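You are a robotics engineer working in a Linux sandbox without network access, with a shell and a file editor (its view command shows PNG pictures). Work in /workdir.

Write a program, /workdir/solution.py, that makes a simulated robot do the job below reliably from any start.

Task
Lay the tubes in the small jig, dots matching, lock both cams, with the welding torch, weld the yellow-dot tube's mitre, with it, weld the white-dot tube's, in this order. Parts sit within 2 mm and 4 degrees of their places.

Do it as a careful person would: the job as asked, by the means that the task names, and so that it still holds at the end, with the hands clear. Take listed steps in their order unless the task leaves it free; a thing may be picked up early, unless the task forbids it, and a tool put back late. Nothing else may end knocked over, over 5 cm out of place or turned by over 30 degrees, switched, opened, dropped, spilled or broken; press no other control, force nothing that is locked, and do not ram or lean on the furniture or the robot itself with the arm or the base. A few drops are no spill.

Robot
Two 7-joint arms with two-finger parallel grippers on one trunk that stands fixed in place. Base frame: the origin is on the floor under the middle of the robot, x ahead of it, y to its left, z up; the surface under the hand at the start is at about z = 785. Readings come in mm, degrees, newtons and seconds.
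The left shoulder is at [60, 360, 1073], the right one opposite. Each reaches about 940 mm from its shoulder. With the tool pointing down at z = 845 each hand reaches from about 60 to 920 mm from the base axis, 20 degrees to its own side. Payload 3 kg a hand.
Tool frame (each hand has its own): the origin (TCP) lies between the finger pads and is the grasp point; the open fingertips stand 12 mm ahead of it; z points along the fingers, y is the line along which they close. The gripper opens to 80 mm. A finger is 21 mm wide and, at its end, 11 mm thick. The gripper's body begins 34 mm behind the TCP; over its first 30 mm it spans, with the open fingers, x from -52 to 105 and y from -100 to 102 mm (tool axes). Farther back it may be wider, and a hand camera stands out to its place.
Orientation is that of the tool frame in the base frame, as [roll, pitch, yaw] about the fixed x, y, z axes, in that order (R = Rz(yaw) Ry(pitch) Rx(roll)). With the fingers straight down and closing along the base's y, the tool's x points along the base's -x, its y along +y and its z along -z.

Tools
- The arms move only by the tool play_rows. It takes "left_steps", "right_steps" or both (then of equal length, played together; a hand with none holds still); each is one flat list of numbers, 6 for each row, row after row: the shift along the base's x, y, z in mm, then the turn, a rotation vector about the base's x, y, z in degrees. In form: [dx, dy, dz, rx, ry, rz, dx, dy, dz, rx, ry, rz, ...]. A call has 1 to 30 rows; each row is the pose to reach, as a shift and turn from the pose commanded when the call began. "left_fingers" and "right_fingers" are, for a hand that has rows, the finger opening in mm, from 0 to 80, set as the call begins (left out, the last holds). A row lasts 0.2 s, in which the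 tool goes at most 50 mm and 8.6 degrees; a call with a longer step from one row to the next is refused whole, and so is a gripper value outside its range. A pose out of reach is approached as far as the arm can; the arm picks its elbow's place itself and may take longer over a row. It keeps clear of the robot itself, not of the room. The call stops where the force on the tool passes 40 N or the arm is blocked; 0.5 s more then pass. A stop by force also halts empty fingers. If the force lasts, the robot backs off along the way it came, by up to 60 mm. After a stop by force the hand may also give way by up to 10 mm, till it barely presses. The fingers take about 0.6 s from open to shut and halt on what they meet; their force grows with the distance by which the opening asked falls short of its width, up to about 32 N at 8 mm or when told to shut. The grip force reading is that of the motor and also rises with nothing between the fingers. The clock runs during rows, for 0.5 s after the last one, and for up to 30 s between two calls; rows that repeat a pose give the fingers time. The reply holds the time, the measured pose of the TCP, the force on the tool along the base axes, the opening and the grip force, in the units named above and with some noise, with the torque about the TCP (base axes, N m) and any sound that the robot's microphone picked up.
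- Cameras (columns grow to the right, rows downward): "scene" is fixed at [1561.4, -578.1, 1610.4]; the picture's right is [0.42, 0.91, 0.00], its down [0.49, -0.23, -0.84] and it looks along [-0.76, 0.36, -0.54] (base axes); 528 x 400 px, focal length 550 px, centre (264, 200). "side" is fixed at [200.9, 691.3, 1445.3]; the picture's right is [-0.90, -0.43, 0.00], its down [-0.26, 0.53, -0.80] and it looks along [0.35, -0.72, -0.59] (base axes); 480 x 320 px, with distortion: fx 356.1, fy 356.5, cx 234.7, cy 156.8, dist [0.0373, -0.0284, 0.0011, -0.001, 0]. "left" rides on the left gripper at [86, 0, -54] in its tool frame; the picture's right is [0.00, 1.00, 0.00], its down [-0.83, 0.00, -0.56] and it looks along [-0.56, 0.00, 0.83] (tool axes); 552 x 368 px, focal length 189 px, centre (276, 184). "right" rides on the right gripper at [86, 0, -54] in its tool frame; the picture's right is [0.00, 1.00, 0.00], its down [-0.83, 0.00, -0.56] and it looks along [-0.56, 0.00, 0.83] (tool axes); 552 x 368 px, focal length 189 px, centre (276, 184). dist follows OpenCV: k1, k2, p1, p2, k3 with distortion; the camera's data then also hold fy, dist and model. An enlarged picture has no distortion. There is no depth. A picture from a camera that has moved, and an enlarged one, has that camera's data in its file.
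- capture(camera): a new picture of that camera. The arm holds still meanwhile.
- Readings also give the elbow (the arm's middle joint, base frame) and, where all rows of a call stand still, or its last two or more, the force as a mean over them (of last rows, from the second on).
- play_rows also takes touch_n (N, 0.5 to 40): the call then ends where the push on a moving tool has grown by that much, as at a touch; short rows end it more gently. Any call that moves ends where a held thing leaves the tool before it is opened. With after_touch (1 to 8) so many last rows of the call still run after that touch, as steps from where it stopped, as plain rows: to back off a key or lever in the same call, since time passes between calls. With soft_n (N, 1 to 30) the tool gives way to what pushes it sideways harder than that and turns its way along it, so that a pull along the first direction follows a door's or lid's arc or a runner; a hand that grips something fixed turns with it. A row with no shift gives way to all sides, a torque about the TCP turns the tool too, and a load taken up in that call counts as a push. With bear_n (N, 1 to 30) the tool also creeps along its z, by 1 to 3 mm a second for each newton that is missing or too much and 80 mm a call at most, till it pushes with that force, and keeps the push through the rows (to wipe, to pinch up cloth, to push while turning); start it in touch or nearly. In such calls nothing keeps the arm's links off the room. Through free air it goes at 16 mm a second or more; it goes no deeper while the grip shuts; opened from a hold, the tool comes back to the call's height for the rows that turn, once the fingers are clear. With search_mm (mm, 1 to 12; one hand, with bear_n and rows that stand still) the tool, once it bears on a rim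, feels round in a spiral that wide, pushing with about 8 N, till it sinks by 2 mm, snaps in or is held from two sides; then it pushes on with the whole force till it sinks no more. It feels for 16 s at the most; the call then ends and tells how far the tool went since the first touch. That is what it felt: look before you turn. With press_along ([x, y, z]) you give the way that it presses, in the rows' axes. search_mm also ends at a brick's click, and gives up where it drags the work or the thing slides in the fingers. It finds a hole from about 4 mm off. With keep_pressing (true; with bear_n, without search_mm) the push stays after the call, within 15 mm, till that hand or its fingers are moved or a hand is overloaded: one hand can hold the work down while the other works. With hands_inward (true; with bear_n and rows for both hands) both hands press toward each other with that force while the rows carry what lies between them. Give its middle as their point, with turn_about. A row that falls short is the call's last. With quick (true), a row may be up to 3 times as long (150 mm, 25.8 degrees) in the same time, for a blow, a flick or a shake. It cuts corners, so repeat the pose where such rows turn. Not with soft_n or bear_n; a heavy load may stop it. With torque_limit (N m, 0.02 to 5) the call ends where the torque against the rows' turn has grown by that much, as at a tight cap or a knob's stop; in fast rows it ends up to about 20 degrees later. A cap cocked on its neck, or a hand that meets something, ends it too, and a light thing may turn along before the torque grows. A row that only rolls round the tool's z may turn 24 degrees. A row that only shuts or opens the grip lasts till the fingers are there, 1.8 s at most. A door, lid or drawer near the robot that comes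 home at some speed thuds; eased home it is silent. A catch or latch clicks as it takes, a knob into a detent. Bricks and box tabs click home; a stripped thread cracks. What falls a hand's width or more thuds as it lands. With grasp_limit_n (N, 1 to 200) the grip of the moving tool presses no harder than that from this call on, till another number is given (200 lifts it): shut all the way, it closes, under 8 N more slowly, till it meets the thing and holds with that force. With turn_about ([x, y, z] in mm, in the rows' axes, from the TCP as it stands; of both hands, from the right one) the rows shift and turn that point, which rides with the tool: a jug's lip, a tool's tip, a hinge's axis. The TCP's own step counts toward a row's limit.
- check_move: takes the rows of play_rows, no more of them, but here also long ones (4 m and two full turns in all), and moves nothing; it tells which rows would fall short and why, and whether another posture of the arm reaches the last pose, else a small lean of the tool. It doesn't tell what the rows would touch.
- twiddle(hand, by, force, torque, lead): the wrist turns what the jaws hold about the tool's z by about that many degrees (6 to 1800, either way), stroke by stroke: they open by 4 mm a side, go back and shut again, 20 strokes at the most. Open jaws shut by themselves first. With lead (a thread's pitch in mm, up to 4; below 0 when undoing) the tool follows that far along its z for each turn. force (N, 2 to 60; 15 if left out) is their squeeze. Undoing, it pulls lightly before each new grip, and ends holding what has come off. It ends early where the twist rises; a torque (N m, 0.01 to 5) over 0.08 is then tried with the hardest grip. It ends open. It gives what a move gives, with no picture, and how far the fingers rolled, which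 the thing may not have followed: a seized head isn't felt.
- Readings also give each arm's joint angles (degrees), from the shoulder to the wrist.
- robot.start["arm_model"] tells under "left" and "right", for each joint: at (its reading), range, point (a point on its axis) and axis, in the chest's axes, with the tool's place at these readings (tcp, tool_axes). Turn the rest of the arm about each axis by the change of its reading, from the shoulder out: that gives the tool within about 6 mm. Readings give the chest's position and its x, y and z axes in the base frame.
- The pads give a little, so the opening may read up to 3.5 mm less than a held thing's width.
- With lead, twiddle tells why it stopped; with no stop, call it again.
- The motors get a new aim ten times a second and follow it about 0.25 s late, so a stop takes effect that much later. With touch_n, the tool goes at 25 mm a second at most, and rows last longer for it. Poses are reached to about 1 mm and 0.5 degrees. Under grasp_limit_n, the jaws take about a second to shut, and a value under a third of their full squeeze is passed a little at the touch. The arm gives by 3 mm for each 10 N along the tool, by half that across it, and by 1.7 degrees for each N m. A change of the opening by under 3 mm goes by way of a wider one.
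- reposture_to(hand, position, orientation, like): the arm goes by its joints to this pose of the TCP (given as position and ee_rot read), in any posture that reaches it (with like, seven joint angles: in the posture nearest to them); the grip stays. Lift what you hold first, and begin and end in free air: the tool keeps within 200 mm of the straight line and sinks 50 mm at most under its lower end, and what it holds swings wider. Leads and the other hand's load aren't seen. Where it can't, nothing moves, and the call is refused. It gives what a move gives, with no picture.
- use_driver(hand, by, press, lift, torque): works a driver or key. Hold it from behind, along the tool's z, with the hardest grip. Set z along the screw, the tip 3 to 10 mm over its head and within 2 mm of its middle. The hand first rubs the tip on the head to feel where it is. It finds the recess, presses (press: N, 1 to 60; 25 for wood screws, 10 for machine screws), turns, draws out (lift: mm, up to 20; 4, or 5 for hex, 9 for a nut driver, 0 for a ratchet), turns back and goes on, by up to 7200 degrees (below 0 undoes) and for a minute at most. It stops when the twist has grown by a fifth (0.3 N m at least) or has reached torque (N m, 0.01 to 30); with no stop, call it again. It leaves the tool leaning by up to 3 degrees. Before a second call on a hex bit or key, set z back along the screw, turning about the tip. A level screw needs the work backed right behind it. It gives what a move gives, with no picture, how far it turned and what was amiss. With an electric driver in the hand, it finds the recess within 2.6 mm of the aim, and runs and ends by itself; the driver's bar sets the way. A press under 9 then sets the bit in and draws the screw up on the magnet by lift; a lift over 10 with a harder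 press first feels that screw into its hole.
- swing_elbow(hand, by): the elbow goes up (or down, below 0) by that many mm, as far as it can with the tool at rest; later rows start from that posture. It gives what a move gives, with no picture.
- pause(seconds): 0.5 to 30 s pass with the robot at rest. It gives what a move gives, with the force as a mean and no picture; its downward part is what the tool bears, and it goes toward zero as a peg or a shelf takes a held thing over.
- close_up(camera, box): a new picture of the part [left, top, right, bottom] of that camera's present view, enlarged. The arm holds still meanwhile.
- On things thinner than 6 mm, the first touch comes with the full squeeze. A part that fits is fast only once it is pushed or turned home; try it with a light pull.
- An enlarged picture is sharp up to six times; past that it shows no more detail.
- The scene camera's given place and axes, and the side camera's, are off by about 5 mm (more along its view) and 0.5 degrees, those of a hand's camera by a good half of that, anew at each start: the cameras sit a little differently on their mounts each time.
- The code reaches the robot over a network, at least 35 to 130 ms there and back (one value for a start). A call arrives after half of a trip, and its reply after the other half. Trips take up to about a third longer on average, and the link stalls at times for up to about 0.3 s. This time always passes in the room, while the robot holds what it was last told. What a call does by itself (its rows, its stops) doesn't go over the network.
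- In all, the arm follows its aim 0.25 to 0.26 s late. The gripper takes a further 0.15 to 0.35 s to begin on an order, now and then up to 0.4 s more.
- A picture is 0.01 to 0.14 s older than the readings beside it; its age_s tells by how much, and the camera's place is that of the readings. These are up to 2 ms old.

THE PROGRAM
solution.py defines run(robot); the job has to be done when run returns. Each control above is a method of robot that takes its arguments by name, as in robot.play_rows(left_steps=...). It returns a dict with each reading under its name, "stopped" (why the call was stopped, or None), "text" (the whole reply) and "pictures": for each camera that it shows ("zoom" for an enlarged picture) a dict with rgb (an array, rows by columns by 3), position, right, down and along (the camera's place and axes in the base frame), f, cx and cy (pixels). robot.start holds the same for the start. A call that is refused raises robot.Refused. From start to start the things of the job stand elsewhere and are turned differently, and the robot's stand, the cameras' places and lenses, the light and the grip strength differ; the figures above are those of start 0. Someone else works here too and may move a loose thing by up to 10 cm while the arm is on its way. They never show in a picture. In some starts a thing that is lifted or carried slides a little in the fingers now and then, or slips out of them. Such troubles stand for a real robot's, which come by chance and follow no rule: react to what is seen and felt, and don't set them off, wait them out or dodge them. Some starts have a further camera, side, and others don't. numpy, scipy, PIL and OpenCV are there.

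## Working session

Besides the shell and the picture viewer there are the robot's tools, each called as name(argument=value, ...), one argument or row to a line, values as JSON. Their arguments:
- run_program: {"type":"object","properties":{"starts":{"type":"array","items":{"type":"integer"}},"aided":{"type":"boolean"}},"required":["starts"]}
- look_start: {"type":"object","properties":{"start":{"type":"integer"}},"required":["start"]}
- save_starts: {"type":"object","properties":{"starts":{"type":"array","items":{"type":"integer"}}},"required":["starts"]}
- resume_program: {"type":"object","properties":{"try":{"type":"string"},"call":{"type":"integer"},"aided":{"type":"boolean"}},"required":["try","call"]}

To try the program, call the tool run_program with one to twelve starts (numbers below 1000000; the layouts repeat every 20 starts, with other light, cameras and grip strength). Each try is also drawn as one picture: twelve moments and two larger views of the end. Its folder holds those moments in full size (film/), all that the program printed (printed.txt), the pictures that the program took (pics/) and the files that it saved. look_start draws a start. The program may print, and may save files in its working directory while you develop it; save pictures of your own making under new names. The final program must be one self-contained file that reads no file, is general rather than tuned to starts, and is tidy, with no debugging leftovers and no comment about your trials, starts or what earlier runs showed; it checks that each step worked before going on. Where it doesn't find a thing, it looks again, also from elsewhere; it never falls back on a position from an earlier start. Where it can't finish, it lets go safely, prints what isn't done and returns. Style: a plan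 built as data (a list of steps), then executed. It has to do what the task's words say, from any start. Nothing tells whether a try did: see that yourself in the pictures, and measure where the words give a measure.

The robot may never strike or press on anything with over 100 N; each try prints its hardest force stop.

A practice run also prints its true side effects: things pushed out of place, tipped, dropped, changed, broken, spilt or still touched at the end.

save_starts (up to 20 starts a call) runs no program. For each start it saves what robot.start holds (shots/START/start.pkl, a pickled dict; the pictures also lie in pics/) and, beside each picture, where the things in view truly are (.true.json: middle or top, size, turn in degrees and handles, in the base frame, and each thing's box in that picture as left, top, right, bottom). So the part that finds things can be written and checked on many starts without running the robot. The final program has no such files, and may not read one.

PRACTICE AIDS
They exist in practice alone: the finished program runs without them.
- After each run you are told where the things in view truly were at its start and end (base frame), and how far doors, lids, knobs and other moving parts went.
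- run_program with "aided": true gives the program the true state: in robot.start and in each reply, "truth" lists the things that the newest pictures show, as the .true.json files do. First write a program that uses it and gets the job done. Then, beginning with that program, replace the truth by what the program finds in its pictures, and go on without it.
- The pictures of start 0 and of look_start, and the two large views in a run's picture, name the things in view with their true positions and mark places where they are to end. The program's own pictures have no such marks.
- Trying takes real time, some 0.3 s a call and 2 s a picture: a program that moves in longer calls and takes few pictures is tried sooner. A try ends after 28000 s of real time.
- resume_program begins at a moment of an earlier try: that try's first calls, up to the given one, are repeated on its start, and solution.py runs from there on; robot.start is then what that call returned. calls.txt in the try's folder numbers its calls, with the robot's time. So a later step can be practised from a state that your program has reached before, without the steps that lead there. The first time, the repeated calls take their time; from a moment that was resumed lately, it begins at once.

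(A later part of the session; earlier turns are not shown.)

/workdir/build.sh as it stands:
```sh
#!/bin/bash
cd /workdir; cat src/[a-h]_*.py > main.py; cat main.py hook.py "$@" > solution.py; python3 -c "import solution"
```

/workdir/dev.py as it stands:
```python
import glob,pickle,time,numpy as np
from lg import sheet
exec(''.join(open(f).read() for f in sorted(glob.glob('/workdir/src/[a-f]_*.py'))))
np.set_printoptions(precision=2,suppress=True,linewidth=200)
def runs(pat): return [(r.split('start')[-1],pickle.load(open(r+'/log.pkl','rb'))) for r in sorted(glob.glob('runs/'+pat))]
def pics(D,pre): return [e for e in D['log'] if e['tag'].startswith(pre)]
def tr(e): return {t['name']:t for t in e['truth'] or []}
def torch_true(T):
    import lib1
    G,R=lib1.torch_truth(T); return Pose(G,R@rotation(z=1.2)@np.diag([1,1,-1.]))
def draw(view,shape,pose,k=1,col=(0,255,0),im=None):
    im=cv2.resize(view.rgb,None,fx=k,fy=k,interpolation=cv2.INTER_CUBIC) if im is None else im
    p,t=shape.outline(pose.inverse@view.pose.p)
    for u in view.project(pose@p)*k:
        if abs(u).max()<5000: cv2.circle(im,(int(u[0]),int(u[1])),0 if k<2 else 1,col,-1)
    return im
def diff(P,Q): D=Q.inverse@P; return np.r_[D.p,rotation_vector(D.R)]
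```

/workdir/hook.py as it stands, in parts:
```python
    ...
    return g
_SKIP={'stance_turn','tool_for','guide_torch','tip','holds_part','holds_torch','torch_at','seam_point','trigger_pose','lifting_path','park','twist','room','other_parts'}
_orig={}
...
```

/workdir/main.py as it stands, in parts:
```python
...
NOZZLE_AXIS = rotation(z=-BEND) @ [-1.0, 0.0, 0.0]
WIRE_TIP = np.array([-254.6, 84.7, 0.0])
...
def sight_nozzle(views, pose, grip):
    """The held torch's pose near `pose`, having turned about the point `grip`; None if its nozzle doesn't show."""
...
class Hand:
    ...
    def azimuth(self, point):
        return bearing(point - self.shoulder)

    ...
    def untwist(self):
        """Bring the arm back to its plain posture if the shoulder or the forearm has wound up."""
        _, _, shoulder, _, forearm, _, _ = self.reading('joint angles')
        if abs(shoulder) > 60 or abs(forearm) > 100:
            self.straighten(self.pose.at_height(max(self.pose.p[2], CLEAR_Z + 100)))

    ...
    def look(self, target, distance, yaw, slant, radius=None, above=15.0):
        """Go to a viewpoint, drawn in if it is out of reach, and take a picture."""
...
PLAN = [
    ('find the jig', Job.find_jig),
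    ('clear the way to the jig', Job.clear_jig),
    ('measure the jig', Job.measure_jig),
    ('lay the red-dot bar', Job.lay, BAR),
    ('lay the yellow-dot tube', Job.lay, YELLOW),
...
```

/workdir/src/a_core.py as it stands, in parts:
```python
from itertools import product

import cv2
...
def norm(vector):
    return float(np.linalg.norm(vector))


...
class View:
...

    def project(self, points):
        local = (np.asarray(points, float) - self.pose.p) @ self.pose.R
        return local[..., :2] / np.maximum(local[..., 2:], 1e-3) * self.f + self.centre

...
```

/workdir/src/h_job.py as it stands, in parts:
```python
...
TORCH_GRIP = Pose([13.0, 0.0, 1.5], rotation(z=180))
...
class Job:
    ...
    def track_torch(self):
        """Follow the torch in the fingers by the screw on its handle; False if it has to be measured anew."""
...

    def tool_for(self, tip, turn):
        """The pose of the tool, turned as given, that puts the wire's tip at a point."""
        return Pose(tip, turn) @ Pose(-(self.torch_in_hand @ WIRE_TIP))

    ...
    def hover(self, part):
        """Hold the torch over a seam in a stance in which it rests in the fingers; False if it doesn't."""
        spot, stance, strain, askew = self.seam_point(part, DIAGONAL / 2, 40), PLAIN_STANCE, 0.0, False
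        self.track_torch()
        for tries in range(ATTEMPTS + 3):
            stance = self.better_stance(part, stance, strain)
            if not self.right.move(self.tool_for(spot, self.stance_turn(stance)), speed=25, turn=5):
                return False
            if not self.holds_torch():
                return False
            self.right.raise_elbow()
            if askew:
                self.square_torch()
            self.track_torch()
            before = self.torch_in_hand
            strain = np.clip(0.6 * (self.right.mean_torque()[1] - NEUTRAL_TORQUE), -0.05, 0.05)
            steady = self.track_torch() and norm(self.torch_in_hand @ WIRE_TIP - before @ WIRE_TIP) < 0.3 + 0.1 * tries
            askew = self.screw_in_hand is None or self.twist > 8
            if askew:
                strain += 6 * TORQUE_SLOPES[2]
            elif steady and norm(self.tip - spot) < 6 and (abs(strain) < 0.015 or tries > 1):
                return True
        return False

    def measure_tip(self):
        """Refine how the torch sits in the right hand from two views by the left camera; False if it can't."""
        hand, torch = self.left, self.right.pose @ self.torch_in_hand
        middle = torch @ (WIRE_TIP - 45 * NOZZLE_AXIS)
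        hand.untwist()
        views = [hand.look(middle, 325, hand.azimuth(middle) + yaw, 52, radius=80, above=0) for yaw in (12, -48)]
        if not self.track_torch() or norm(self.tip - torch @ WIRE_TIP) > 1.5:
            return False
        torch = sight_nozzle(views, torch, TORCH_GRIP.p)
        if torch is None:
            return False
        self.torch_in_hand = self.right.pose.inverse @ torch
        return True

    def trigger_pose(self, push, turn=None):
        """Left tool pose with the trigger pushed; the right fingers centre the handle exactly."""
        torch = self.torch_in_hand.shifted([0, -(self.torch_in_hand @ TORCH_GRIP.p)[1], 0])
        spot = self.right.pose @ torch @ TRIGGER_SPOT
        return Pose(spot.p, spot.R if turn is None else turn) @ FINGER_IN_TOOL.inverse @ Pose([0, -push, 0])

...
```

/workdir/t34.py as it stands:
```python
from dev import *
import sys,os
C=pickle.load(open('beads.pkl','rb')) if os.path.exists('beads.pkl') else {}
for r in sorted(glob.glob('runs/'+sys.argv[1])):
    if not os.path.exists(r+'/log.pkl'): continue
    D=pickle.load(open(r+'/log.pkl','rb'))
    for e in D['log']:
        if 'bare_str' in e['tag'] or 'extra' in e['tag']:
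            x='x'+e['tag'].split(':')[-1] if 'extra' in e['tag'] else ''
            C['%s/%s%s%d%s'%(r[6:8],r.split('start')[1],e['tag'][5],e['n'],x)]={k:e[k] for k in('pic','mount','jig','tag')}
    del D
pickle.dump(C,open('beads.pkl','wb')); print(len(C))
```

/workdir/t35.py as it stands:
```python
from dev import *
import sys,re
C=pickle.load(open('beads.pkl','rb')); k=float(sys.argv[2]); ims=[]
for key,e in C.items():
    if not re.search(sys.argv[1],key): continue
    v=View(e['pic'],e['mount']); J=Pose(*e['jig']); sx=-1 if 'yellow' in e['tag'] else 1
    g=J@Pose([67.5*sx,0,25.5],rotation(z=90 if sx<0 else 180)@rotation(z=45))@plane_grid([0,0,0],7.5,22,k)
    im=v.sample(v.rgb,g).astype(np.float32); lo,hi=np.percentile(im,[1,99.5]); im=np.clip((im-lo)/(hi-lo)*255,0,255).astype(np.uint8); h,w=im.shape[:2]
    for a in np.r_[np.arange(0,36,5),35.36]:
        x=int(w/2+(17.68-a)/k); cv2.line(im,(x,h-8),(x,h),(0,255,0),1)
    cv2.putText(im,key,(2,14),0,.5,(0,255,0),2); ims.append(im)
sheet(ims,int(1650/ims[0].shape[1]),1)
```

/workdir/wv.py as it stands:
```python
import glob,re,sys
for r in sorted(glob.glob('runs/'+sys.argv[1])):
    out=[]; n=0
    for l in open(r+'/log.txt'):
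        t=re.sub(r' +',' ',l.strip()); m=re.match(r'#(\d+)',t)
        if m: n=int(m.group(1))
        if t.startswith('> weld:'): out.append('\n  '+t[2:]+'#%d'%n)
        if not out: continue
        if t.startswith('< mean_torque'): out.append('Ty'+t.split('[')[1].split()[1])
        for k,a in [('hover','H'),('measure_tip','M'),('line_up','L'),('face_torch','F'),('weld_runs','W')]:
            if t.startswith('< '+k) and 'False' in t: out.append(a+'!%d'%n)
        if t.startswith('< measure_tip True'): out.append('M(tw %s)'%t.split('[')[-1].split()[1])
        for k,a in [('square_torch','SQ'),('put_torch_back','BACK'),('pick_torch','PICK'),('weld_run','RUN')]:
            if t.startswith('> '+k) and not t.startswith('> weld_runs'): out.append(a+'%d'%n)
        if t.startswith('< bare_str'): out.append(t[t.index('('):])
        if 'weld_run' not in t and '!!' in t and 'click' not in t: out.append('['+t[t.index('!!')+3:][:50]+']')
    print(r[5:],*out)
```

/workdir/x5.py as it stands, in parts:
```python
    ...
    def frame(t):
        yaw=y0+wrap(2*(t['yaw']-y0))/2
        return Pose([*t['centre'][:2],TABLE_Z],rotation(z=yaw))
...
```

```bash
cd /workdir && python3 - <<'E'
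p='src/h_job.py'; s=open(p).read()
old=s[s.index("        hand, torch = self.left, self.right.pose @ self.torch_in_hand\n"):s.index("    def trigger_pose")]
new='''        hand, before = self.left, self.torch_in_hand
        middle = self.right.pose @ before @ (WIRE_TIP - 45 * NOZZLE_AXIS)
        hand.untwist()
        views = [hand.look(middle, 325, hand.azimuth(middle) + yaw, 52, radius=80, above=0).within(self.right.pose)
                 for yaw in (12, -48)]
        if not self.track_torch() or self.creep_since(before) > 1.5:
            return False
        measured = sight_nozzle(views, self.torch_in_hand, TORCH_GRIP.p)
        self.torch_in_hand = measured or self.torch_in_hand
        return measured is not None

'''
s=s.replace(old,new)
old="            steady = self.track_torch() and norm(self.torch_in_hand @ WIRE_TIP - before @ WIRE_TIP) < 0.3 + 0.1 * tries\n"
assert old in s
s=s.replace(old,"            steady = self.track_torch() and self.creep_since(before) < 0.3 + 0.1 * tries\n")
old='''    def tool_for(self, tip, turn):'''
s=s.replace(old,'''    def creep_since(self, earlier):
        """How far the tip has moved with the torch's turning in the fingers since an earlier hold."""
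        return norm(self.torch_in_hand @ WIRE_TIP - earlier @ WIRE_TIP)

'''+old)
open(p,'w').write(s)
p='src/a_core.py'; s=open(p).read()
s=s.replace("from itertools import product\n","from copy import copy\nfrom itertools import product\n")
old="    def project(self, points):"
s=s.replace(old,'''    def within(self, frame):
        """The same view, with points given in another frame."""
        view = copy(self)
        view.pose = frame.inverse @ self.pose
        return view

'''+old)
open(p,'w').write(s)
E
sed -i "s/_SKIP={'stance_turn'/_SKIP={'creep_since','stance_turn'/" hook.py; ./build.sh; cat src/b_dots.py src/d_parts.py
```

```text
def plane_grid(centre, half_x, half_y, step):
    """Points of a level patch; rows run along x and columns along y."""
    xs = np.arange(-half_x, half_x + step / 2, step)
    ys = np.arange(-half_y, half_y + step / 2, step)
    return np.stack(np.meshgrid(xs, ys, [0.0], indexing='ij'), -1)[:, :, 0] + centre


def tint(rgb, colour):
    """How strongly each pixel has the colour of a paint dot."""
    r, g, b = np.moveaxis(rgb.astype(np.float32), -1, 0)
    if colour == 'red':
        return r - np.maximum(g, b)
    if colour == 'yellow':
        return np.minimum(r, g) - b
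    return 2 * np.minimum(np.minimum(r, g), b) - np.maximum(np.maximum(r, g), b)


DOT_RADIUS = 7.0
DOT_CONTRAST = 45.0


def dot_map(view, colour, grid, step):
    """From 0 to 1: how much each place of a level grid stands out from all sides like a dot."""
    patch = tint(view.sample(view.rgb, grid), colour)
    ring = np.radians(np.arange(0, 360, 45))

    def around(radius):
        shifts = np.c_[np.cos(ring), np.sin(ring)] * radius / step
        return [cv2.warpAffine(patch, np.float32([[1, 0, dx], [0, 1, dy]]), patch.shape[::-1],
                               borderValue=255) for dx, dy in shifts]

    patch = cv2.GaussianBlur(patch, (0, 0), 1.0 / step)
    inner, outer = np.sort(around(DOT_RADIUS - 3), 0), np.sort(around(DOT_RADIUS + 3), 0)
    return np.clip((inner[1] - outer[-2]) / DOT_CONTRAST, 0, 1)


def dot_centre(view, colour, guess, reach=8.0):
    """Middle of a whole, round dot near `guess`, at that height; None if there is none."""
    step = 0.5
    grid = plane_grid(guess, reach + 12, reach + 12, step)
    strength = cv2.GaussianBlur(dot_map(view, colour, grid, step), (0, 0), 1.5 / step)
    strength[np.linalg.norm(grid - guess, axis=-1) > reach] = 0
    peak = np.unravel_index(strength.argmax(), strength.shape)
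    if strength[peak] < 0.15:
        return None
    centre, angles = grid[peak], np.radians(np.arange(0, 360, 10))
    spokes = np.c_[np.cos(angles), np.sin(angles), 0 * angles]
    radii = np.arange(3.0, 11.01, 0.25)
    image = cv2.GaussianBlur(tint(view.rgb, colour), (0, 0), 0.6)
    for _ in range(3):
        profiles = view.sample(image, centre + spokes[:, None] * radii[:, None])
        fall = np.maximum(profiles[:, :-1] - profiles[:, 1:], 0) ** 3 + 1e-6
        rim = fall @ (radii[1:] - 0.125) / fall.sum(1)
        circle = least_squares(lambda c: spokes[:, :2] @ c[:2] + c[2] - rim, [0, 0, DOT_RADIUS],
                               loss='cauchy', f_scale=0.3)
        centre = centre + [*circle.x[:2], 0]
    round_enough = np.mean(np.abs(circle.fun) < 0.6) > 0.8 and abs(circle.x[2] - DOT_RADIUS) < 1.0
    return centre if round_enough else None


# ---------------------------------------------------------------- the jig

# The jig's frame: the origin is the inner red dot on the plate's top, y points to the cams.
TABLE_Z = 785.0
PLATE_THICKNESS = 10.0
PAINT = 0.6
JIG_DOTS = [('red', (0.0, 0.0, PAINT)), ('red', (0.0, -22.6, PAINT)),
            ('yellow', (-67.9, 76.0, PAINT)), ('yellow', (-91.6, 68.0, PAINT)),
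            ('white', (67.9, 76.0, PAINT)), ('white', (91.6, 68.0, PAINT))]


def search_jig(view, centre, half_x, half_y):
    """Rough pose of the jig, from the pattern of its six dots; None if it isn't seen."""
    step = 2.0
    grid = plane_grid([centre[0], centre[1], TABLE_Z + PLATE_THICKNESS], half_x, half_y, step)
    maps = {colour: cv2.GaussianBlur(cv2.dilate(dot_map(view, colour, grid, step), None), (0, 0), 1)
            for colour in ('red', 'yellow', 'white')}
    most, found = 2.4, None
    for yaw in np.arange(-30, 31, 1.5):
        votes = 0
        for colour, place in JIG_DOTS:
            dx, dy, _ = rotation(z=yaw) @ place / step
            votes = votes + cv2.warpAffine(maps[colour], np.float32([[1, 0, -dy], [0, 1, -dx]]),
                                           grid.shape[1::-1])
        if votes.max() > most:
            most = votes.max()
            found = Pose(grid[np.unravel_index(votes.argmax(), votes.shape)], rotation(z=yaw))
    return found


def calibrate(pictures, jig):
    """Fit a hand camera's mount and the jig's pose to the dots in several pictures.

    Returns (mount, jig), or None if too few dots were seen or they disagree."""
    def unpack(x):
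        return x[:7], Pose(x[7:10], rotation(z=x[10]))

    def misfit(x, sightings):
        mount, pose = unpack(x)
        views = [View(picture, mount) for picture in pictures]
        errors = [(views[i].project(pose @ place) - pixel) / 0.25 for i, place, pixel in sightings]
        expected = np.r_[mount / [3, 3, 4, 0.4, 0.4, 0.4, 0.5], (x[9] - TABLE_Z - PLATE_THICKNESS) / 2]
        return np.concatenate(errors + [expected])

    x = np.r_[np.zeros(7), jig.p, jig.yaw]
    for reach in (12.0, 4.0):
        mount, jig = unpack(x)
        sightings = []
        for i, picture in enumerate(pictures):
            view = View(picture, mount)
            for colour, place in JIG_DOTS:
                seen = dot_centre(view, colour, jig @ place, reach)
                if seen is not None:
                    sightings.append((i, place, view.project(seen)))
        if len(sightings) < 3 * len(pictures):
            return None
        fit = least_squares(misfit, x, args=(sightings,), loss='soft_l1')
        x = fit.x
    return unpack(x) if np.median(np.abs(fit.fun)) < 2.0 else None


# ---------------------------------------------------------------- the three parts

class Part:
    """A mitred square tube: x runs along it, z out of its dotted face; `seat` is in the jig's frame."""

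    def __init__(self, name, colour, corners, seat):
        self.name, self.colour, self.seat = name, colour, seat
        self.shape = Tube(corners)


BAR = Part('red-dot bar', 'red', [(-80, -12.5), (80, -12.5), (55, 12.5), (-55, 12.5)],
           Pose([0, 0, 12.5]))
YELLOW = Part('yellow-dot tube', 'yellow', [(-70, -12.5), (70, -12.5), (45, 12.5), (-70, 12.5)],
              Pose([-67.5, 57.5, 12.5], rotation(z=-90)))
WHITE = Part('white-dot tube', 'white', [(-70, -12.5), (45, -12.5), (70, 12.5), (-70, 12.5)],
             Pose([67.5, 57.5, 12.5], rotation(z=-90)))
PARTS = (BAR, YELLOW, WHITE)
DOT_IN_PART = np.array([0.0, 0.0, SECTION / 2 + PAINT])
AXIS = np.outer(np.linspace(-60, 60, 13), [1.0, 0.0, 0.0])
WAYS_ROUND = [Pose(R=rotation(x=roll) @ rotation(z=flip)) for roll in range(0, 360, 90) for flip in (0, 180)]


def best(scored, count):
    """The highest of some (thing, score) pairs."""
    return sorted(scored, key=lambda item: -item[1])[:count]


def peaks(strength, count, spacing):
    """Indices of the highest separate peaks of a map."""
    tops = np.argwhere((strength == cv2.dilate(strength, np.ones((spacing, spacing)))) & (strength > 0))
    return sorted(map(tuple, tops), key=lambda index: -strength[index])[:count]


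def dot_places(views, part, centre, height):
    """Likely places of a part's dot at a height over the table, with their strengths."""
    step = 2.0
    grid = plane_grid([*centre[:2], TABLE_Z + height + PAINT], 220, 260, step)
    strength = cv2.GaussianBlur(sum(dot_map(view, part.colour, grid, step) for view in views), (0, 0), 1.5)
    return [(grid[index], strength[index]) for index in peaks(strength, 4, 9) if strength[index] > 0.3]


def poses_by_dot(edges, part, dot, tilts):
    """The part turned about its dot to suit the edges best, and the same end for end."""
    turns = Rotation.from_euler('ZY', list(product(range(0, 360, 3), tilts)), degrees=True)
    moves = np.c_[-turns.apply(DOT_IN_PART), turns.as_rotvec(degrees=True)]
    move = moves[matches(edges, part.shape, Pose(dot), moves).argmax()]
    return [Pose(dot + move[:3], rotation(*move[3:]) @ rotation(z=flip)) for flip in (0, 180)]


def search_part(views, part, centre):
    """Pose of a part that lies flat on the table with its dot up; or None."""
    edges = [Edges(view, 1.2) for view in views]
    found = [fit(edges, part.shape, pose, (1.5, 1.5, 0, 0, 0, 1.5), rounds=6)
             for dot, _ in dot_places(views, part, centre, SECTION) for pose in poses_by_dot(edges, part, dot, [0])]
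    return next((pose for pose, quality in best(found, 1) if quality > 0.42), None)


def frame_along(middle, direction):
    """The frame with x along a direction and y level."""
    return Pose(middle, rotation(z=bearing(direction)) @ rotation(y=-np.degrees(np.arcsin(unit(direction)[2]))))


def axis_gap(pose, other):
    """How far apart the axes of two parts are."""
    return float(np.linalg.norm((pose @ AXIS)[:, None] - other @ AXIS, axis=-1).min())


def line_strength(edges, lines):
    """How clearly each row of points lies on a straight edge."""
    tangents = unit(lines[..., -1:, :] - lines[..., :1, :]) + 0 * lines
    return np.mean([one.strengths(lines, tangents).mean(-1) for one in edges], 0)


def straight_edges(edges, centre):
    """Rows of points along the straight edges of each view, at the heights where the other views see them too."""
    heights, detector = TABLE_Z + np.arange(0.0, 80.0, 2.0), cv2.createLineSegmentDetector(0, 0.8, 0.6, 1.0)
    for one in edges:
        view, others = one.view, [other for other in edges if other is not one]
        segments = detector.detect(cv2.cvtColor(view.rgb, cv2.COLOR_RGB2GRAY))[0]
        for rays in view.rays(np.reshape([] if segments is None else segments, (-1, 2, 2)) + 0.5):
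            firsts, lasts = (view.pose.p + np.outer(heights - view.pose.p[2], ray / ray[2]) for ray in rays)
            length = norm(lasts[15] - firsts[15])
            if 30 < length < 190 and norm(firsts[15] - centre) < 260:
                first, last = np.nonzero(np.abs(heights[:, None] - heights) < 0.7 * length)
                lines = np.linspace(firsts[first], lasts[last], 12, axis=1)
                yield lines[line_strength(others, lines).argmax()]


def tubes_by_edge(edges, line):
    """Poses of the square tubes that have a line as one long edge and suit the views best, with their strengths."""
    frame, weight = frame_along(line.mean(0), line[-1] - line[0]), min(norm(line[-1] - line[0]), 110) ** 0.4
    rolls = np.arange(0, 360, 5)
    spokes = np.array([frame.R @ rotation(x=roll)[:, 1] for roll in rolls])[:, None]
    near, far = (line_strength(edges, line + radius * spokes) for radius in (SECTION, DIAGONAL))
    strength = weight * (line_strength(edges, line) + near + np.roll(near, -90 // 5) + np.roll(far, -45 // 5))
    return [(frame @ Pose(R=rotation(x=rolls[index])) @ Pose([0, SECTION / 2, SECTION / 2]), strength[index])
            for _, index in peaks(strength[None], 2, 5)]


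def dot_shows(views, part, pose):
    """From 0 to 1: how clearly there is paint where a part at some pose has its dot."""
    spokes = np.array([rotation(z=angle)[0] for angle in range(0, 360, 30)])
    rings = pose @ (DOT_IN_PART + np.multiply.outer([3.0, 10.5], spokes))
    shades = [np.median(tint(view.sample(view.rgb, rings), part.colour), 1)
              for view in views if unit(view.pose.p - pose.p) @ pose.R[:, 2] > 0.15]
    return np.clip(max((inner - outer for inner, outer in shades), default=0) / DOT_CONTRAST, 0, 1)


def search_fallen(views, part, centre, possible):
    """Pose of a part that lies any way round or on other things, among those that are `possible`; or None."""
    def refined(poses):
        found = [fit(edges, part.shape, pose, (3, 1, 1.5, 4, 2, 1.5)) for pose in poses]
        return [(pose, quality) for pose, quality in found if possible(pose)]

    edges = [Edges(view, 1.2) for view in views]
    tubes = [tube for line in straight_edges(edges, centre) for tube in tubes_by_edge(edges, line) if possible(tube[0])]
    slides, by_edge = np.outer(np.arange(-66, 67, 2), [1.0, 0, 0, 0, 0, 0]), []
    for (tube, _), way in product(best(tubes, 30), WAYS_ROUND):
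        scores = matches(edges, part.shape, tube @ way, slides)
        by_edge.append((tube @ way @ Pose(slides[scores.argmax(), :3]), scores.max()))
    dots = [dot for height in range(25, 76, 5) for dot in dot_places(views, part, centre, height)]
    by_dot = [(pose, match(edges, part.shape, pose)) for dot, _ in best(dots, 12)
              for pose in poses_by_dot(edges, part, dot, range(-24, 25, 8)) if possible(pose)]
    found = refined(pose for pose, _ in best(by_edge, 10) + best(by_dot, 4))
    found = refined(pose @ way for pose, _ in best(found, 1) for way in WAYS_ROUND)
    found = [(pose, quality + 0.15 * dot_shows(views, part, pose)) for pose, quality in found if quality > 0.49]
    return next((pose for pose, _ in best(found, 1)), None)


def sight_part(view, part, guess):
    """Pose of a part close to `guess`, by its dot or, where glare hides that, by its outline alone; or None."""
    dot = dot_centre(view, part.colour, guess @ DOT_IN_PART)
    if dot is None:
        pose, _ = fit([Edges(view, 3.0)], part.shape, guess, (2, 1.5, 0, 0, 0, 1))
        pose, quality = fit([Edges(view, 1.2)], part.shape, pose, (0.7, 0.5, 0, 0, 0, 0.5))
        return pose if quality > 0.45 else None
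    guess = guess.shifted(dot - guess @ DOT_IN_PART)
    pose, quality = fit([Edges(view, 1.2)], part.shape, guess, (0, 0, 0, 0, 0, 1.5))
    return pose if quality > 0.25 else None
```

```bash
cd /workdir && python3 - <<'E'
p='src/a_core.py'; s=open(p).read()
doc='''"""Lay three mitred tubes in the small jig, lock its cams and weld the two mitres.

The left hand lays the tubes, turns the cams and pulls the torch's trigger; the right hand holds the torch.
Everything is found in the pictures of the hand cameras. Lengths are in mm and angles in degrees.
The steps are listed in PLAN, at the end of the file.
"""

'''
if not s.startswith('"""'): open(p,'w').write(doc+s)
E
./build.sh; python3 -m pyflakes main.py 2>&1 | head; awk 'length>120' main.py; cp -r src old/src_047
```

```text
python3.13: No module named pyflakes
```

run_program(
  starts=[182,185,187,191,194,199],
)

```text
start 182: the program ran to its end; ended at 471 s after 277 calls; force stops 0; side effects: none; picture: runs/047_start182/film.png
truly, at the start (base frame, mm): mitred bar middle [501.0, 124.0, 797.0], turned 60.0 degrees; yellow-dot tube middle [414.0, 231.0, 797.0], turned -156.0 degrees; white-dot tube middle [556.0, 271.0, 797.0], turned -43.0 degrees; welding torch middle [498.0, -421.0, 801.0], turned -4.0 degrees; torch trigger middle [509.0, -402.0, 802.0], turned to -0.0 degrees (shut 0.0, open 8.0); angle bracket middle [687.0, -150.0, 804.0], turned -90.0 degrees; fillet base plate middle [670.0, -150.0, 787.0], turned -90.0 degrees; white cam lever middle [570.0, -40.0, 811.0], turned to 90.0 degrees (shut 0.0, open 90.0); yellow cam lever middle [460.0, -40.0, 811.0], turned to 90.0 degrees (shut 0.0, open 90.0); butt joint plate middle [664.0, 290.0, 787.0], turned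 -90.0 degrees; channel offcut middle [710.0, -21.0, 810.0], turned -90.0 degrees; near frame rail middle [845.0, -108.0, 869.0], turned -90.0 degrees; near clamp arm middle [869.0, -381.0, 900.0], turned to 1.3 degrees (shut 0.0, open 85.0); butt joint plate middle [716.0, 290.0, 787.0], turned -90.0 degrees; near clamp handle middle [901.0, -381.0, 950.0], turned to -0.0 degrees (shut 0.0, open 60.0); box section offcut middle [730.0, 492.0, 812.0], turned 0.0 degrees
truly, at the end (base frame, mm): mitred bar middle [515.0, -188.0, 807.0], turned -90.0 degrees; yellow-dot tube middle [448.0, -130.0, 807.0], turned -90.0 degrees; white-dot tube middle [583.0, -130.0, 807.0], turned -90.0 degrees; welding torch middle [499.0, -420.0, 802.0], turned -3.0 degrees; torch trigger middle [509.0, -400.0, 802.0], turned to -0.0 degrees (shut 0.0, open 8.0); box section offcut middle [730.0, 492.0, 812.0], turned 0.0 degrees; gas nozzle middle [378.0, -537.0, 802.0], turned -3.0 degrees; butt joint plate middle [664.0, 290.0, 787.0], turned -90.0 degrees; torch cable middle [805.0, -460.0, 848.0]; butt joint plate middle [716.0, 290.0, 787.0], turned -90.0 degrees; near clamp arm middle [869.0, -381.0, 900.0], turned to 1.3 degrees (shut 0.0, open 85.0); square tube middle [864.0, 461.0, 865.0], turned 0.0 degrees; near clamp handle middle [901.0, -381.0, 950.0], turned to -0.0 degrees (shut 0.0, open 60.0); square tube middle [867.0, 483.0, 865.0], turned 0.0 degrees; first ram pusher middle [852.0, -566.0, 877.0], slid to 21.7 (shut 0.0, open 25.0); square tube middle [870.0, 504.0, 865.0], turned 0.0 degrees
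truly, parts that move: torch trigger turns from 0 (shut) to 8 (open) degrees: -0 at the start, -0 to 1.6 on the way, -0 at the end; white cam lever turns from 0 (shut) to 90 (open) degrees: 90 at the start, 1 to 90 on the way, 1 at the end; yellow cam lever turns from 0 (shut) to 90 (open) degrees: 90 at the start, 0.5 to 90 on the way, 0.5 at the end; near clamp arm turns from 0 (shut) to 85 (open) degrees: 1.3 at the start, 1.3 to 1.3 on the way, 1.3 at the end; near clamp handle turns from 0 (shut) to 60 (open) degrees: -0 at the start, -0 to -0 on the way, -0 at the end; first ram pusher slides from 0 (shut) to 25 (open) mm: 21.7 at the start, 21.7 to 21.7 on the way, 21.7 at the end
The job is done.

start 185: the program ran to its end; ended at 495 s after 300 calls; force stops 0; side effects: none; picture: runs/047_start185/film.png
truly, at the start (base frame, mm): mitred bar middle [549.0, 204.0, 797.0], turned 66.0 degrees; yellow-dot tube middle [654.0, 379.0, 797.0], turned 34.0 degrees; white-dot tube middle [515.0, 374.0, 797.0], turned -80.0 degrees; welding torch middle [592.0, -314.0, 801.0], turned -2.0 degrees; yellow cam lever middle [560.0, 60.0, 811.0], turned to 90.0 degrees (shut 0.0, open 90.0); torch trigger middle [603.0, -294.0, 802.0], turned to -0.0 degrees (shut 0.0, open 8.0); white cam lever middle [670.0, 60.0, 811.0], turned to 90.0 degrees (shut 0.0, open 90.0)
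truly, at the end (base frame, mm): mitred bar middle [615.0, -88.0, 807.0], turned -90.0 degrees; yellow-dot tube middle [548.0, -30.0, 807.0], turned -90.0 degrees; white-dot tube middle [682.0, -30.0, 807.0], turned -90.0 degrees; welding torch middle [597.0, -312.0, 802.0], turned -1.0 degrees; gas nozzle middle [480.0, -433.0, 802.0], turned -1.0 degrees; torch trigger middle [607.0, -292.0, 802.0], turned to -0.0 degrees (shut 0.0, open 8.0); butt joint plate middle [764.0, 390.0, 787.0], turned -90.0 degrees; butt joint plate middle [816.0, 390.0, 787.0], turned -90.0 degrees; box section offcut middle [830.0, 592.0, 812.0], turned 0.0 degrees; tube offcut middle [838.0, -620.0, 800.0], turned -35.0 degrees; torch cable middle [920.0, -374.0, 852.0]; yellow cam lever middle [548.0, 72.0, 811.0], turned to 0.0 degrees (shut 0.0, open 90.0); first ram pusher middle [952.0, -466.0, 877.0], slid to 21.7 (shut 0.0, open 25.0)
truly, parts that move: yellow cam lever turns from 0 (shut) to 90 (open) degrees: 90 at the start, -0 to 90 on the way, 0 at the end; torch trigger turns from 0 (shut) to 8 (open) degrees: -0 at the start, -0 to 2.3 on the way, -0 at the end; white cam lever turns from 0 (shut) to 90 (open) degrees: 90 at the start, -0 to 90 on the way, -0 at the end; near clamp arm turns from 0 (shut) to 85 (open) degrees: 1.3 at the start, 1.3 to 1.3 on the way, 1.3 at the end; first ram pusher slides from 0 (shut) to 25 (open) mm: 21.7 at the start, 21.7 to 21.7 on the way, 21.7 at the end; near clamp handle turns from 0 (shut) to 60 (open) degrees: -0 at the start, -0 to -0 on the way, -0 at the end
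The job is done.

start 187: the program ran to its end; ended at 646 s after 354 calls; force stops 0; side effects: none; picture: runs/047_start187/film.png
truly, at the start (base frame, mm): mitred bar middle [545.0, 144.0, 797.0], turned -84.0 degrees; yellow-dot tube middle [637.0, 219.0, 797.0], turned 172.0 degrees; white-dot tube middle [525.0, 377.0, 797.0], turned 81.0 degrees; welding torch middle [531.0, -414.0, 802.0], turned 1.0 degrees; white cam lever middle [620.0, 10.0, 811.0], turned to 90.0 degrees (shut 0.0, open 90.0); yellow cam lever middle [510.0, 10.0, 811.0], turned to 90.0 degrees (shut 0.0, open 90.0); angle bracket middle [737.0, -100.0, 804.0], turned -90.0 degrees; fillet base plate middle [720.0, -100.0, 787.0], turned -90.0 degrees; channel offcut middle [760.0, 29.0, 810.0], turned -90.0 degrees; near frame rail middle [895.0, -58.0, 869.0], turned -90.0 degrees; channel offcut middle [760.0, 106.0, 810.0], turned -92.0 degrees; torch trigger middle [540.0, -394.0, 802.0], turned to -0.0 degrees (shut 0.0, open 8.0); butt joint plate middle [714.0, 340.0, 787.0], turned -90.0 degrees
truly, at the end (base frame, mm): mitred bar middle [565.0, -138.0, 807.0], turned -90.0 degrees; yellow-dot tube middle [498.0, -80.0, 807.0], turned -90.0 degrees; white-dot tube middle [632.0, -80.0, 807.0], turned -90.0 degrees; welding torch middle [534.0, -415.0, 802.0], turned 4.0 degrees; torch trigger middle [542.0, -395.0, 802.0], turned to -0.0 degrees (shut 0.0, open 8.0); gas nozzle middle [428.0, -546.0, 802.0], turned 4.0 degrees; butt joint plate middle [714.0, 340.0, 787.0], turned -90.0 degrees; butt joint plate middle [766.0, 340.0, 787.0], turned -90.0 degrees; torch cable middle [883.0, -372.0, 858.0]; first ram pusher middle [902.0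, -516.0, 877.0], slid to 21.7 (shut 0.0, open 25.0); near clamp arm middle [919.0, -331.0, 900.0], turned to 1.3 degrees (shut 0.0, open 85.0); tube offcut middle [788.0, -670.0, 800.0], turned -35.0 degrees; square tube middle [914.0, 511.0, 865.0], turned 0.0 degrees; near clamp handle middle [951.0, -331.0, 950.0], turned to -0.0 degrees (shut 0.0, open 60.0)
truly, parts that move: white cam lever turns from 0 (shut) to 90 (open) degrees: 90 at the start, 0.6 to 90 on the way, 0.6 at the end; yellow cam lever turns from 0 (shut) to 90 (open) degrees: 90 at the start, -0 to 90 on the way, -0 at the end; torch trigger turns from 0 (shut) to 8 (open) degrees: -0 at the start, -0 to 2 on the way, -0 at the end; near clamp arm turns from 0 (shut) to 85 (open) degrees: 1.3 at the start, 1.3 to 1.3 on the way, 1.3 at the end; first ram pusher slides from 0 (shut) to 25 (open) mm: 21.7 at the start, 21.7 to 21.7 on the way, 21.7 at the end; near clamp handle turns from 0 (shut) to 60 (open) degrees: -0 at the start, -0 to -0 on the way, -0 at the end
The job is done.

start 191: the program ran to its end; ended at 484 s after 267 calls; force stops 0; side effects: none; picture: runs/047_start191/film.png
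truly, at the start (base frame, mm): mitred bar middle [487.0, 61.0, 797.0], turned -85.0 degrees; yellow-dot tube middle [489.0, 259.0, 797.0], turned 162.0 degrees; white-dot tube middle [457.0, 171.0, 797.0], turned -161.0 degrees; welding torch middle [478.0, -424.0, 802.0], turned 1.0 degrees; angle bracket middle [687.0, -150.0, 804.0], turned -90.0 degrees; fillet base plate middle [670.0, -150.0, 787.0], turned -90.0 degrees; butt joint plate middle [664.0, 290.0, 787.0], turned -90.0 degrees; near frame rail middle [845.0, -108.0, 869.0], turned -90.0 degrees; white cam lever middle [570.0, -40.0, 811.0], turned to 90.0 degrees (shut 0.0, open 90.0); channel offcut middle [710.0, -21.0, 810.0], turned -90.0 degrees; butt joint plate middle [716.0, 290.0, 787.0], turned -90.0 degrees; near clamp handle middle [901.0, -381.0, 950.0], turned to -0.0 degrees (shut 0.0, open 60.0); near clamp arm middle [869.0, -381.0, 900.0], turned to 1.3 degrees (shut 0.0, open 85.0); yellow cam lever middle [460.0, -40.0, 811.0], turned to 90.0 degrees (shut 0.0, open 90.0); torch trigger middle [487.0, -404.0, 802.0], turned to -0.0 degrees (shut 0.0, open 8.0); channel offcut middle [710.0, 56.0, 810.0], turned -92.0 degrees
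truly, at the end (base frame, mm): mitred bar middle [515.0, -188.0, 807.0], turned -90.0 degrees; yellow-dot tube middle [448.0, -130.0, 807.0], turned -90.0 degrees; white-dot tube middle [582.0, -130.0, 807.0], turned -90.0 degrees; welding torch middle [480.0, -424.0, 802.0], turned 2.0 degrees; torch trigger middle [489.0, -404.0, 802.0], turned to -0.0 degrees (shut 0.0, open 8.0); box section offcut middle [730.0, 492.0, 812.0], turned 0.0 degrees; gas nozzle middle [370.0, -551.0, 802.0], turned 2.0 degrees; butt joint plate middle [664.0, 290.0, 787.0], turned -90.0 degrees; torch cable middle [813.0, -475.0, 852.0]; butt joint plate middle [716.0, 290.0, 787.0], turned -90.0 degrees; near clamp arm middle [869.0, -381.0, 900.0], turned to 1.3 degrees (shut 0.0, open 85.0); square tube middle [864.0, 461.0, 865.0], turned 0.0 degrees; near clamp handle middle [901.0, -381.0, 950.0], turned to -0.0 degrees (shut 0.0, open 60.0); first ram pusher middle [852.0, -566.0, 877.0], slid to 21.7 (shut 0.0, open 25.0); square tube middle [867.0, 483.0, 865.0], turned 0.0 degrees; square tube middle [870.0, 504.0, 865.0], turned 0.0 degrees
truly, parts that move: white cam lever turns from 0 (shut) to 90 (open) degrees: 90 at the start, -0 to 90 on the way, -0 at the end; near clamp handle turns from 0 (shut) to 60 (open) degrees: -0 at the start, -0 to -0 on the way, -0 at the end; near clamp arm turns from 0 (shut) to 85 (open) degrees: 1.3 at the start, 1.3 to 1.3 on the way, 1.3 at the end; yellow cam lever turns from 0 (shut) to 90 (open) degrees: 90 at the start, -0 to 90 on the way, -0 at the end; torch trigger turns from 0 (shut) to 8 (open) degrees: -0 at the start, -0 to 1.7 on the way, -0 at the end; first ram pusher slides from 0 (shut) to 25 (open) mm: 21.7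 at the start, 21.7 to 21.7 on the way, 21.7 at the end
The job is done.

start 194: the program ran to its end; ended at 494 s after 281 calls; force stops 0; side effects: none; picture: runs/047_start194/film.png
truly, at the start (base frame, mm): mitred bar middle [558.0, 69.0, 797.0], turned 96.0 degrees; yellow-dot tube middle [629.0, 191.0, 797.0], turned -116.0 degrees; white-dot tube middle [541.0, 309.0, 797.0], turned -99.0 degrees; welding torch middle [530.0, -464.0, 802.0], turned 2.0 degrees; butt joint plate middle [714.0, 290.0, 787.0], turned -90.0 degrees; yellow cam lever middle [510.0, -40.0, 811.0], turned to 90.0 degrees (shut 0.0, open 90.0); white cam lever middle [620.0, -40.0, 811.0], turned to 90.0 degrees (shut 0.0, open 90.0); butt joint plate middle [766.0, 290.0, 787.0], turned -90.0 degrees; angle bracket middle [737.0, -150.0, 804.0], turned -90.0 degrees; fillet base plate middle [720.0, -150.0, 787.0], turned -90.0 degrees; box section offcut middle [780.0, 492.0, 812.0], turned 0.0 degrees; torch trigger middle [539.0, -443.0, 802.0], turned to -0.0 degrees (shut 0.0, open 8.0); channel offcut middle [760.0, 56.0, 810.0], turned -92.0 degrees; channel offcut middle [760.0, -21.0, 810.0], turned -90.0 degrees; square tube middle [914.0, 461.0, 865.0], turned 0.0 degrees; square tube middle [917.0, 483.0, 865.0], turned 0.0 degrees
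truly, at the end (base frame, mm): mitred bar middle [565.0, -188.0, 807.0], turned -90.0 degrees; yellow-dot tube middle [498.0, -130.0, 807.0], turned -90.0 degrees; white-dot tube middle [632.0, -130.0, 807.0], turned -90.0 degrees; welding torch middle [532.0, -463.0, 802.0], turned 4.0 degrees; torch trigger middle [540.0, -442.0, 802.0], turned to -0.0 degrees (shut 0.0, open 8.0); gas nozzle middle [428.0, -594.0, 802.0], turned 4.0 degrees; box section offcut middle [780.0, 492.0, 812.0], turned 0.0 degrees; butt joint plate middle [714.0, 290.0, 787.0], turned -90.0 degrees; butt joint plate middle [766.0, 290.0, 787.0], turned -90.0 degrees; torch cable middle [886.0, -422.0, 859.0]; near clamp arm middle [919.0, -381.0, 900.0], turned to 1.3 degrees (shut 0.0, open 85.0); square tube middle [914.0, 461.0, 865.0], turned 0.0 degrees; first ram pusher middle [902.0, -566.0, 877.0], slid to 21.7 (shut 0.0, open 25.0); square tube middle [917.0, 483.0, 865.0], turned 0.0 degrees; near clamp handle middle [951.0, -381.0, 950.0], turned to -0.0 degrees (shut 0.0, open 60.0); square tube middle [920.0, 504.0, 865.0], turned 0.0 degrees
truly, parts that move: yellow cam lever turns from 0 (shut) to 90 (open) degrees: 90 at the start, -0 to 90 on the way, -0 at the end; white cam lever turns from 0 (shut) to 90 (open) degrees: 90 at the start, 0.4 to 90 on the way, 0.4 at the end; torch trigger turns from 0 (shut) to 8 (open) degrees: -0 at the start, -0 to 2.4 on the way, -0 at the end; near clamp arm turns from 0 (shut) to 85 (open) degrees: 1.3 at the start, 1.3 to 1.3 on the way, 1.3 at the end; first ram pusher slides from 0 (shut) to 25 (open) mm: 21.7 at the start, 21.7 to 21.7 on the way, 21.7 at the end; near clamp handle turns from 0 (shut) to 60 (open) degrees: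 -0 at the start, -0 to -0 on the way, -0 at the end
The job is done.

start 199: the program ran to its end; ended at 602 s after 370 calls; force stops 0; side effects: none; picture: runs/047_start199/film.png
truly, at the start (base frame, mm): mitred bar middle [626.0, 254.0, 797.0], turned -91.0 degrees; yellow-dot tube middle [621.0, 503.0, 797.0], turned 16.0 degrees; white-dot tube middle [631.0, 336.0, 797.0], turned -8.0 degrees; welding torch middle [585.0, -300.0, 801.0], turned -2.0 degrees; yellow cam lever middle [560.0, 110.0, 811.0], turned to 90.0 degrees (shut 0.0, open 90.0); white cam lever middle [670.0, 110.0, 811.0], turned to 90.0 degrees (shut 0.0, open 90.0); angle bracket middle [787.0, 0.0, 804.0], turned -90.0 degrees; fillet base plate middle [770.0, 0.0, 787.0], turned -90.0 degrees; torch trigger middle [596.0, -280.0, 801.0], turned to -0.0 degrees (shut 0.0, open 8.0); channel offcut middle [810.0, 129.0, 810.0], turned -90.0 degrees
truly, at the end (base frame, mm): mitred bar middle [615.0, -38.0, 807.0], turned -90.0 degrees; yellow-dot tube middle [548.0, 20.0, 807.0], turned -90.0 degrees; white-dot tube middle [682.0, 20.0, 807.0], turned -90.0 degrees; welding torch middle [583.0, -302.0, 802.0], turned -1.0 degrees; gas nozzle middle [468.0, -424.0, 801.0], turned -1.0 degrees; torch trigger middle [593.0, -282.0, 802.0], turned to -0.0 degrees (shut 0.0, open 8.0); butt joint plate middle [764.0, 440.0, 787.0], turned -90.0 degrees; butt joint plate middle [816.0, 440.0, 787.0], turned -90.0 degrees; yellow cam lever middle [548.0, 122.0, 811.0], turned to 1.7 degrees (shut 0.0, open 90.0); tube offcut middle [838.0, -570.0, 800.0], turned -35.0 degrees; wire speed dial middle [716.0, -824.0, 1004.0], turned to 120.0 degrees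 (shut 0.0, open 240.0); white cam lever middle [682.0, 122.0, 811.0], turned to 0.8 degrees (shut 0.0, open 90.0); box section offcut middle [830.0, 642.0, 812.0], turned 0.0 degrees; channel offcut middle [810.0, 206.0, 810.0], turned -92.0 degrees; wire feed button middle [702.0, -830.0, 938.0], slid to -0.0 (shut 0.0, open 3.0); tube offcut middle [835.0, -640.0, 800.0], turned -25.0 degrees
truly, parts that move: yellow cam lever turns from 0 (shut) to 90 (open) degrees: 90 at the start, 1.7 to 90 on the way, 1.7 at the end; white cam lever turns from 0 (shut) to 90 (open) degrees: 90 at the start, 0.8 to 90 on the way, 0.8 at the end; torch trigger turns from 0 (shut) to 8 (open) degrees: -0 at the start, -0 to 2.6 on the way, -0 at the end; near clamp arm turns from 0 (shut) to 85 (open) degrees: 1.3 at the start, 1.3 to 1.3 on the way, 1.3 at the end; wire speed dial turns from 0 (shut) to 240 (open) degrees: 120 at the start, 120 to 120 on the way, 120 at the end; wire feed button slides from 0 (shut) to 3 (open) mm: -0 at the start, -0 to -0 on the way, -0 at the end; near clamp handle turns from 0 (shut) to 60 (open) degrees: -0 at the start, -0 to -0 on the way, -0 at the end; first ram pusher slides from 0 (shut) to 25 (open) mm: 21.7 at the start, 21.7 to 21.7 on the way, 21.7 at the end
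The job is done.
```

```bash
cd /workdir && python3 t34.py '047*' && python3 t35.py '^47' 0.11 && python3 wv.py '047*'; grep -c "> rearrange\|> survey" runs/047*/log.txt; grep -h "heard" runs/04[5-7]*/log.txt | sed 's/.*!!//' | sort | uniq -c
```

```text
95
047_start182 
  weld:yellow#142 Ty-0.06 M(tw 3.6) RUN179 RUN194 () 
  weld:white#204 Ty-0.11 Ty-0.06 M(tw 0.1) RUN246 RUN258 () BACK268
047_start185 
  weld:yellow#143 Ty-0.09 Ty-0.07 M(tw 2.3) RUN188 RUN203 () 
  weld:white#213 Ty-0.08 Ty-0.07 Ty-0.04 M(tw 2.2) RUN275 RUN281 () BACK291
047_start187 
  weld:yellow#233 Ty-0.05 M(tw -2.6) RUN270 RUN279 () 
  weld:white#289 Ty-0.05 M(tw -1.9) RUN326 RUN335 () BACK345
047_start191 
  weld:yellow#141 Ty-0.05 M(tw 4.1) RUN178 RUN190 () 
  weld:white#200 Ty-0.02 Ty-0.05 M(tw 3.9) RUN242 RUN248 () BACK258
047_start194 
  weld:yellow#154 Ty-0.06 M(tw 0.2) RUN194 RUN200 () 
  weld:white#210 Ty-0.03 M(tw -0.1) RUN247 RUN262 () BACK272
047_start199 
  weld:yellow#184 Ty-0.06 M(tw 0.9) RUN220 RUN235 () 
  weld:white#245 Ty-0.09 Ty-0.08 Ty-0.05 M(tw -4.2) W!297 Ty-0.1 Ty-0.07 M(tw -3.9) RUN345 RUN351 () BACK361 [stopped in row 19 (right hand): the force on the t]
runs/047_start182/log.txt:1
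runs/047_start185/log.txt:1
runs/047_start187/log.txt:6
runs/047_start191/log.txt:1
runs/047_start194/log.txt:2
runs/047_start199/log.txt:2
     64  heard: click
```

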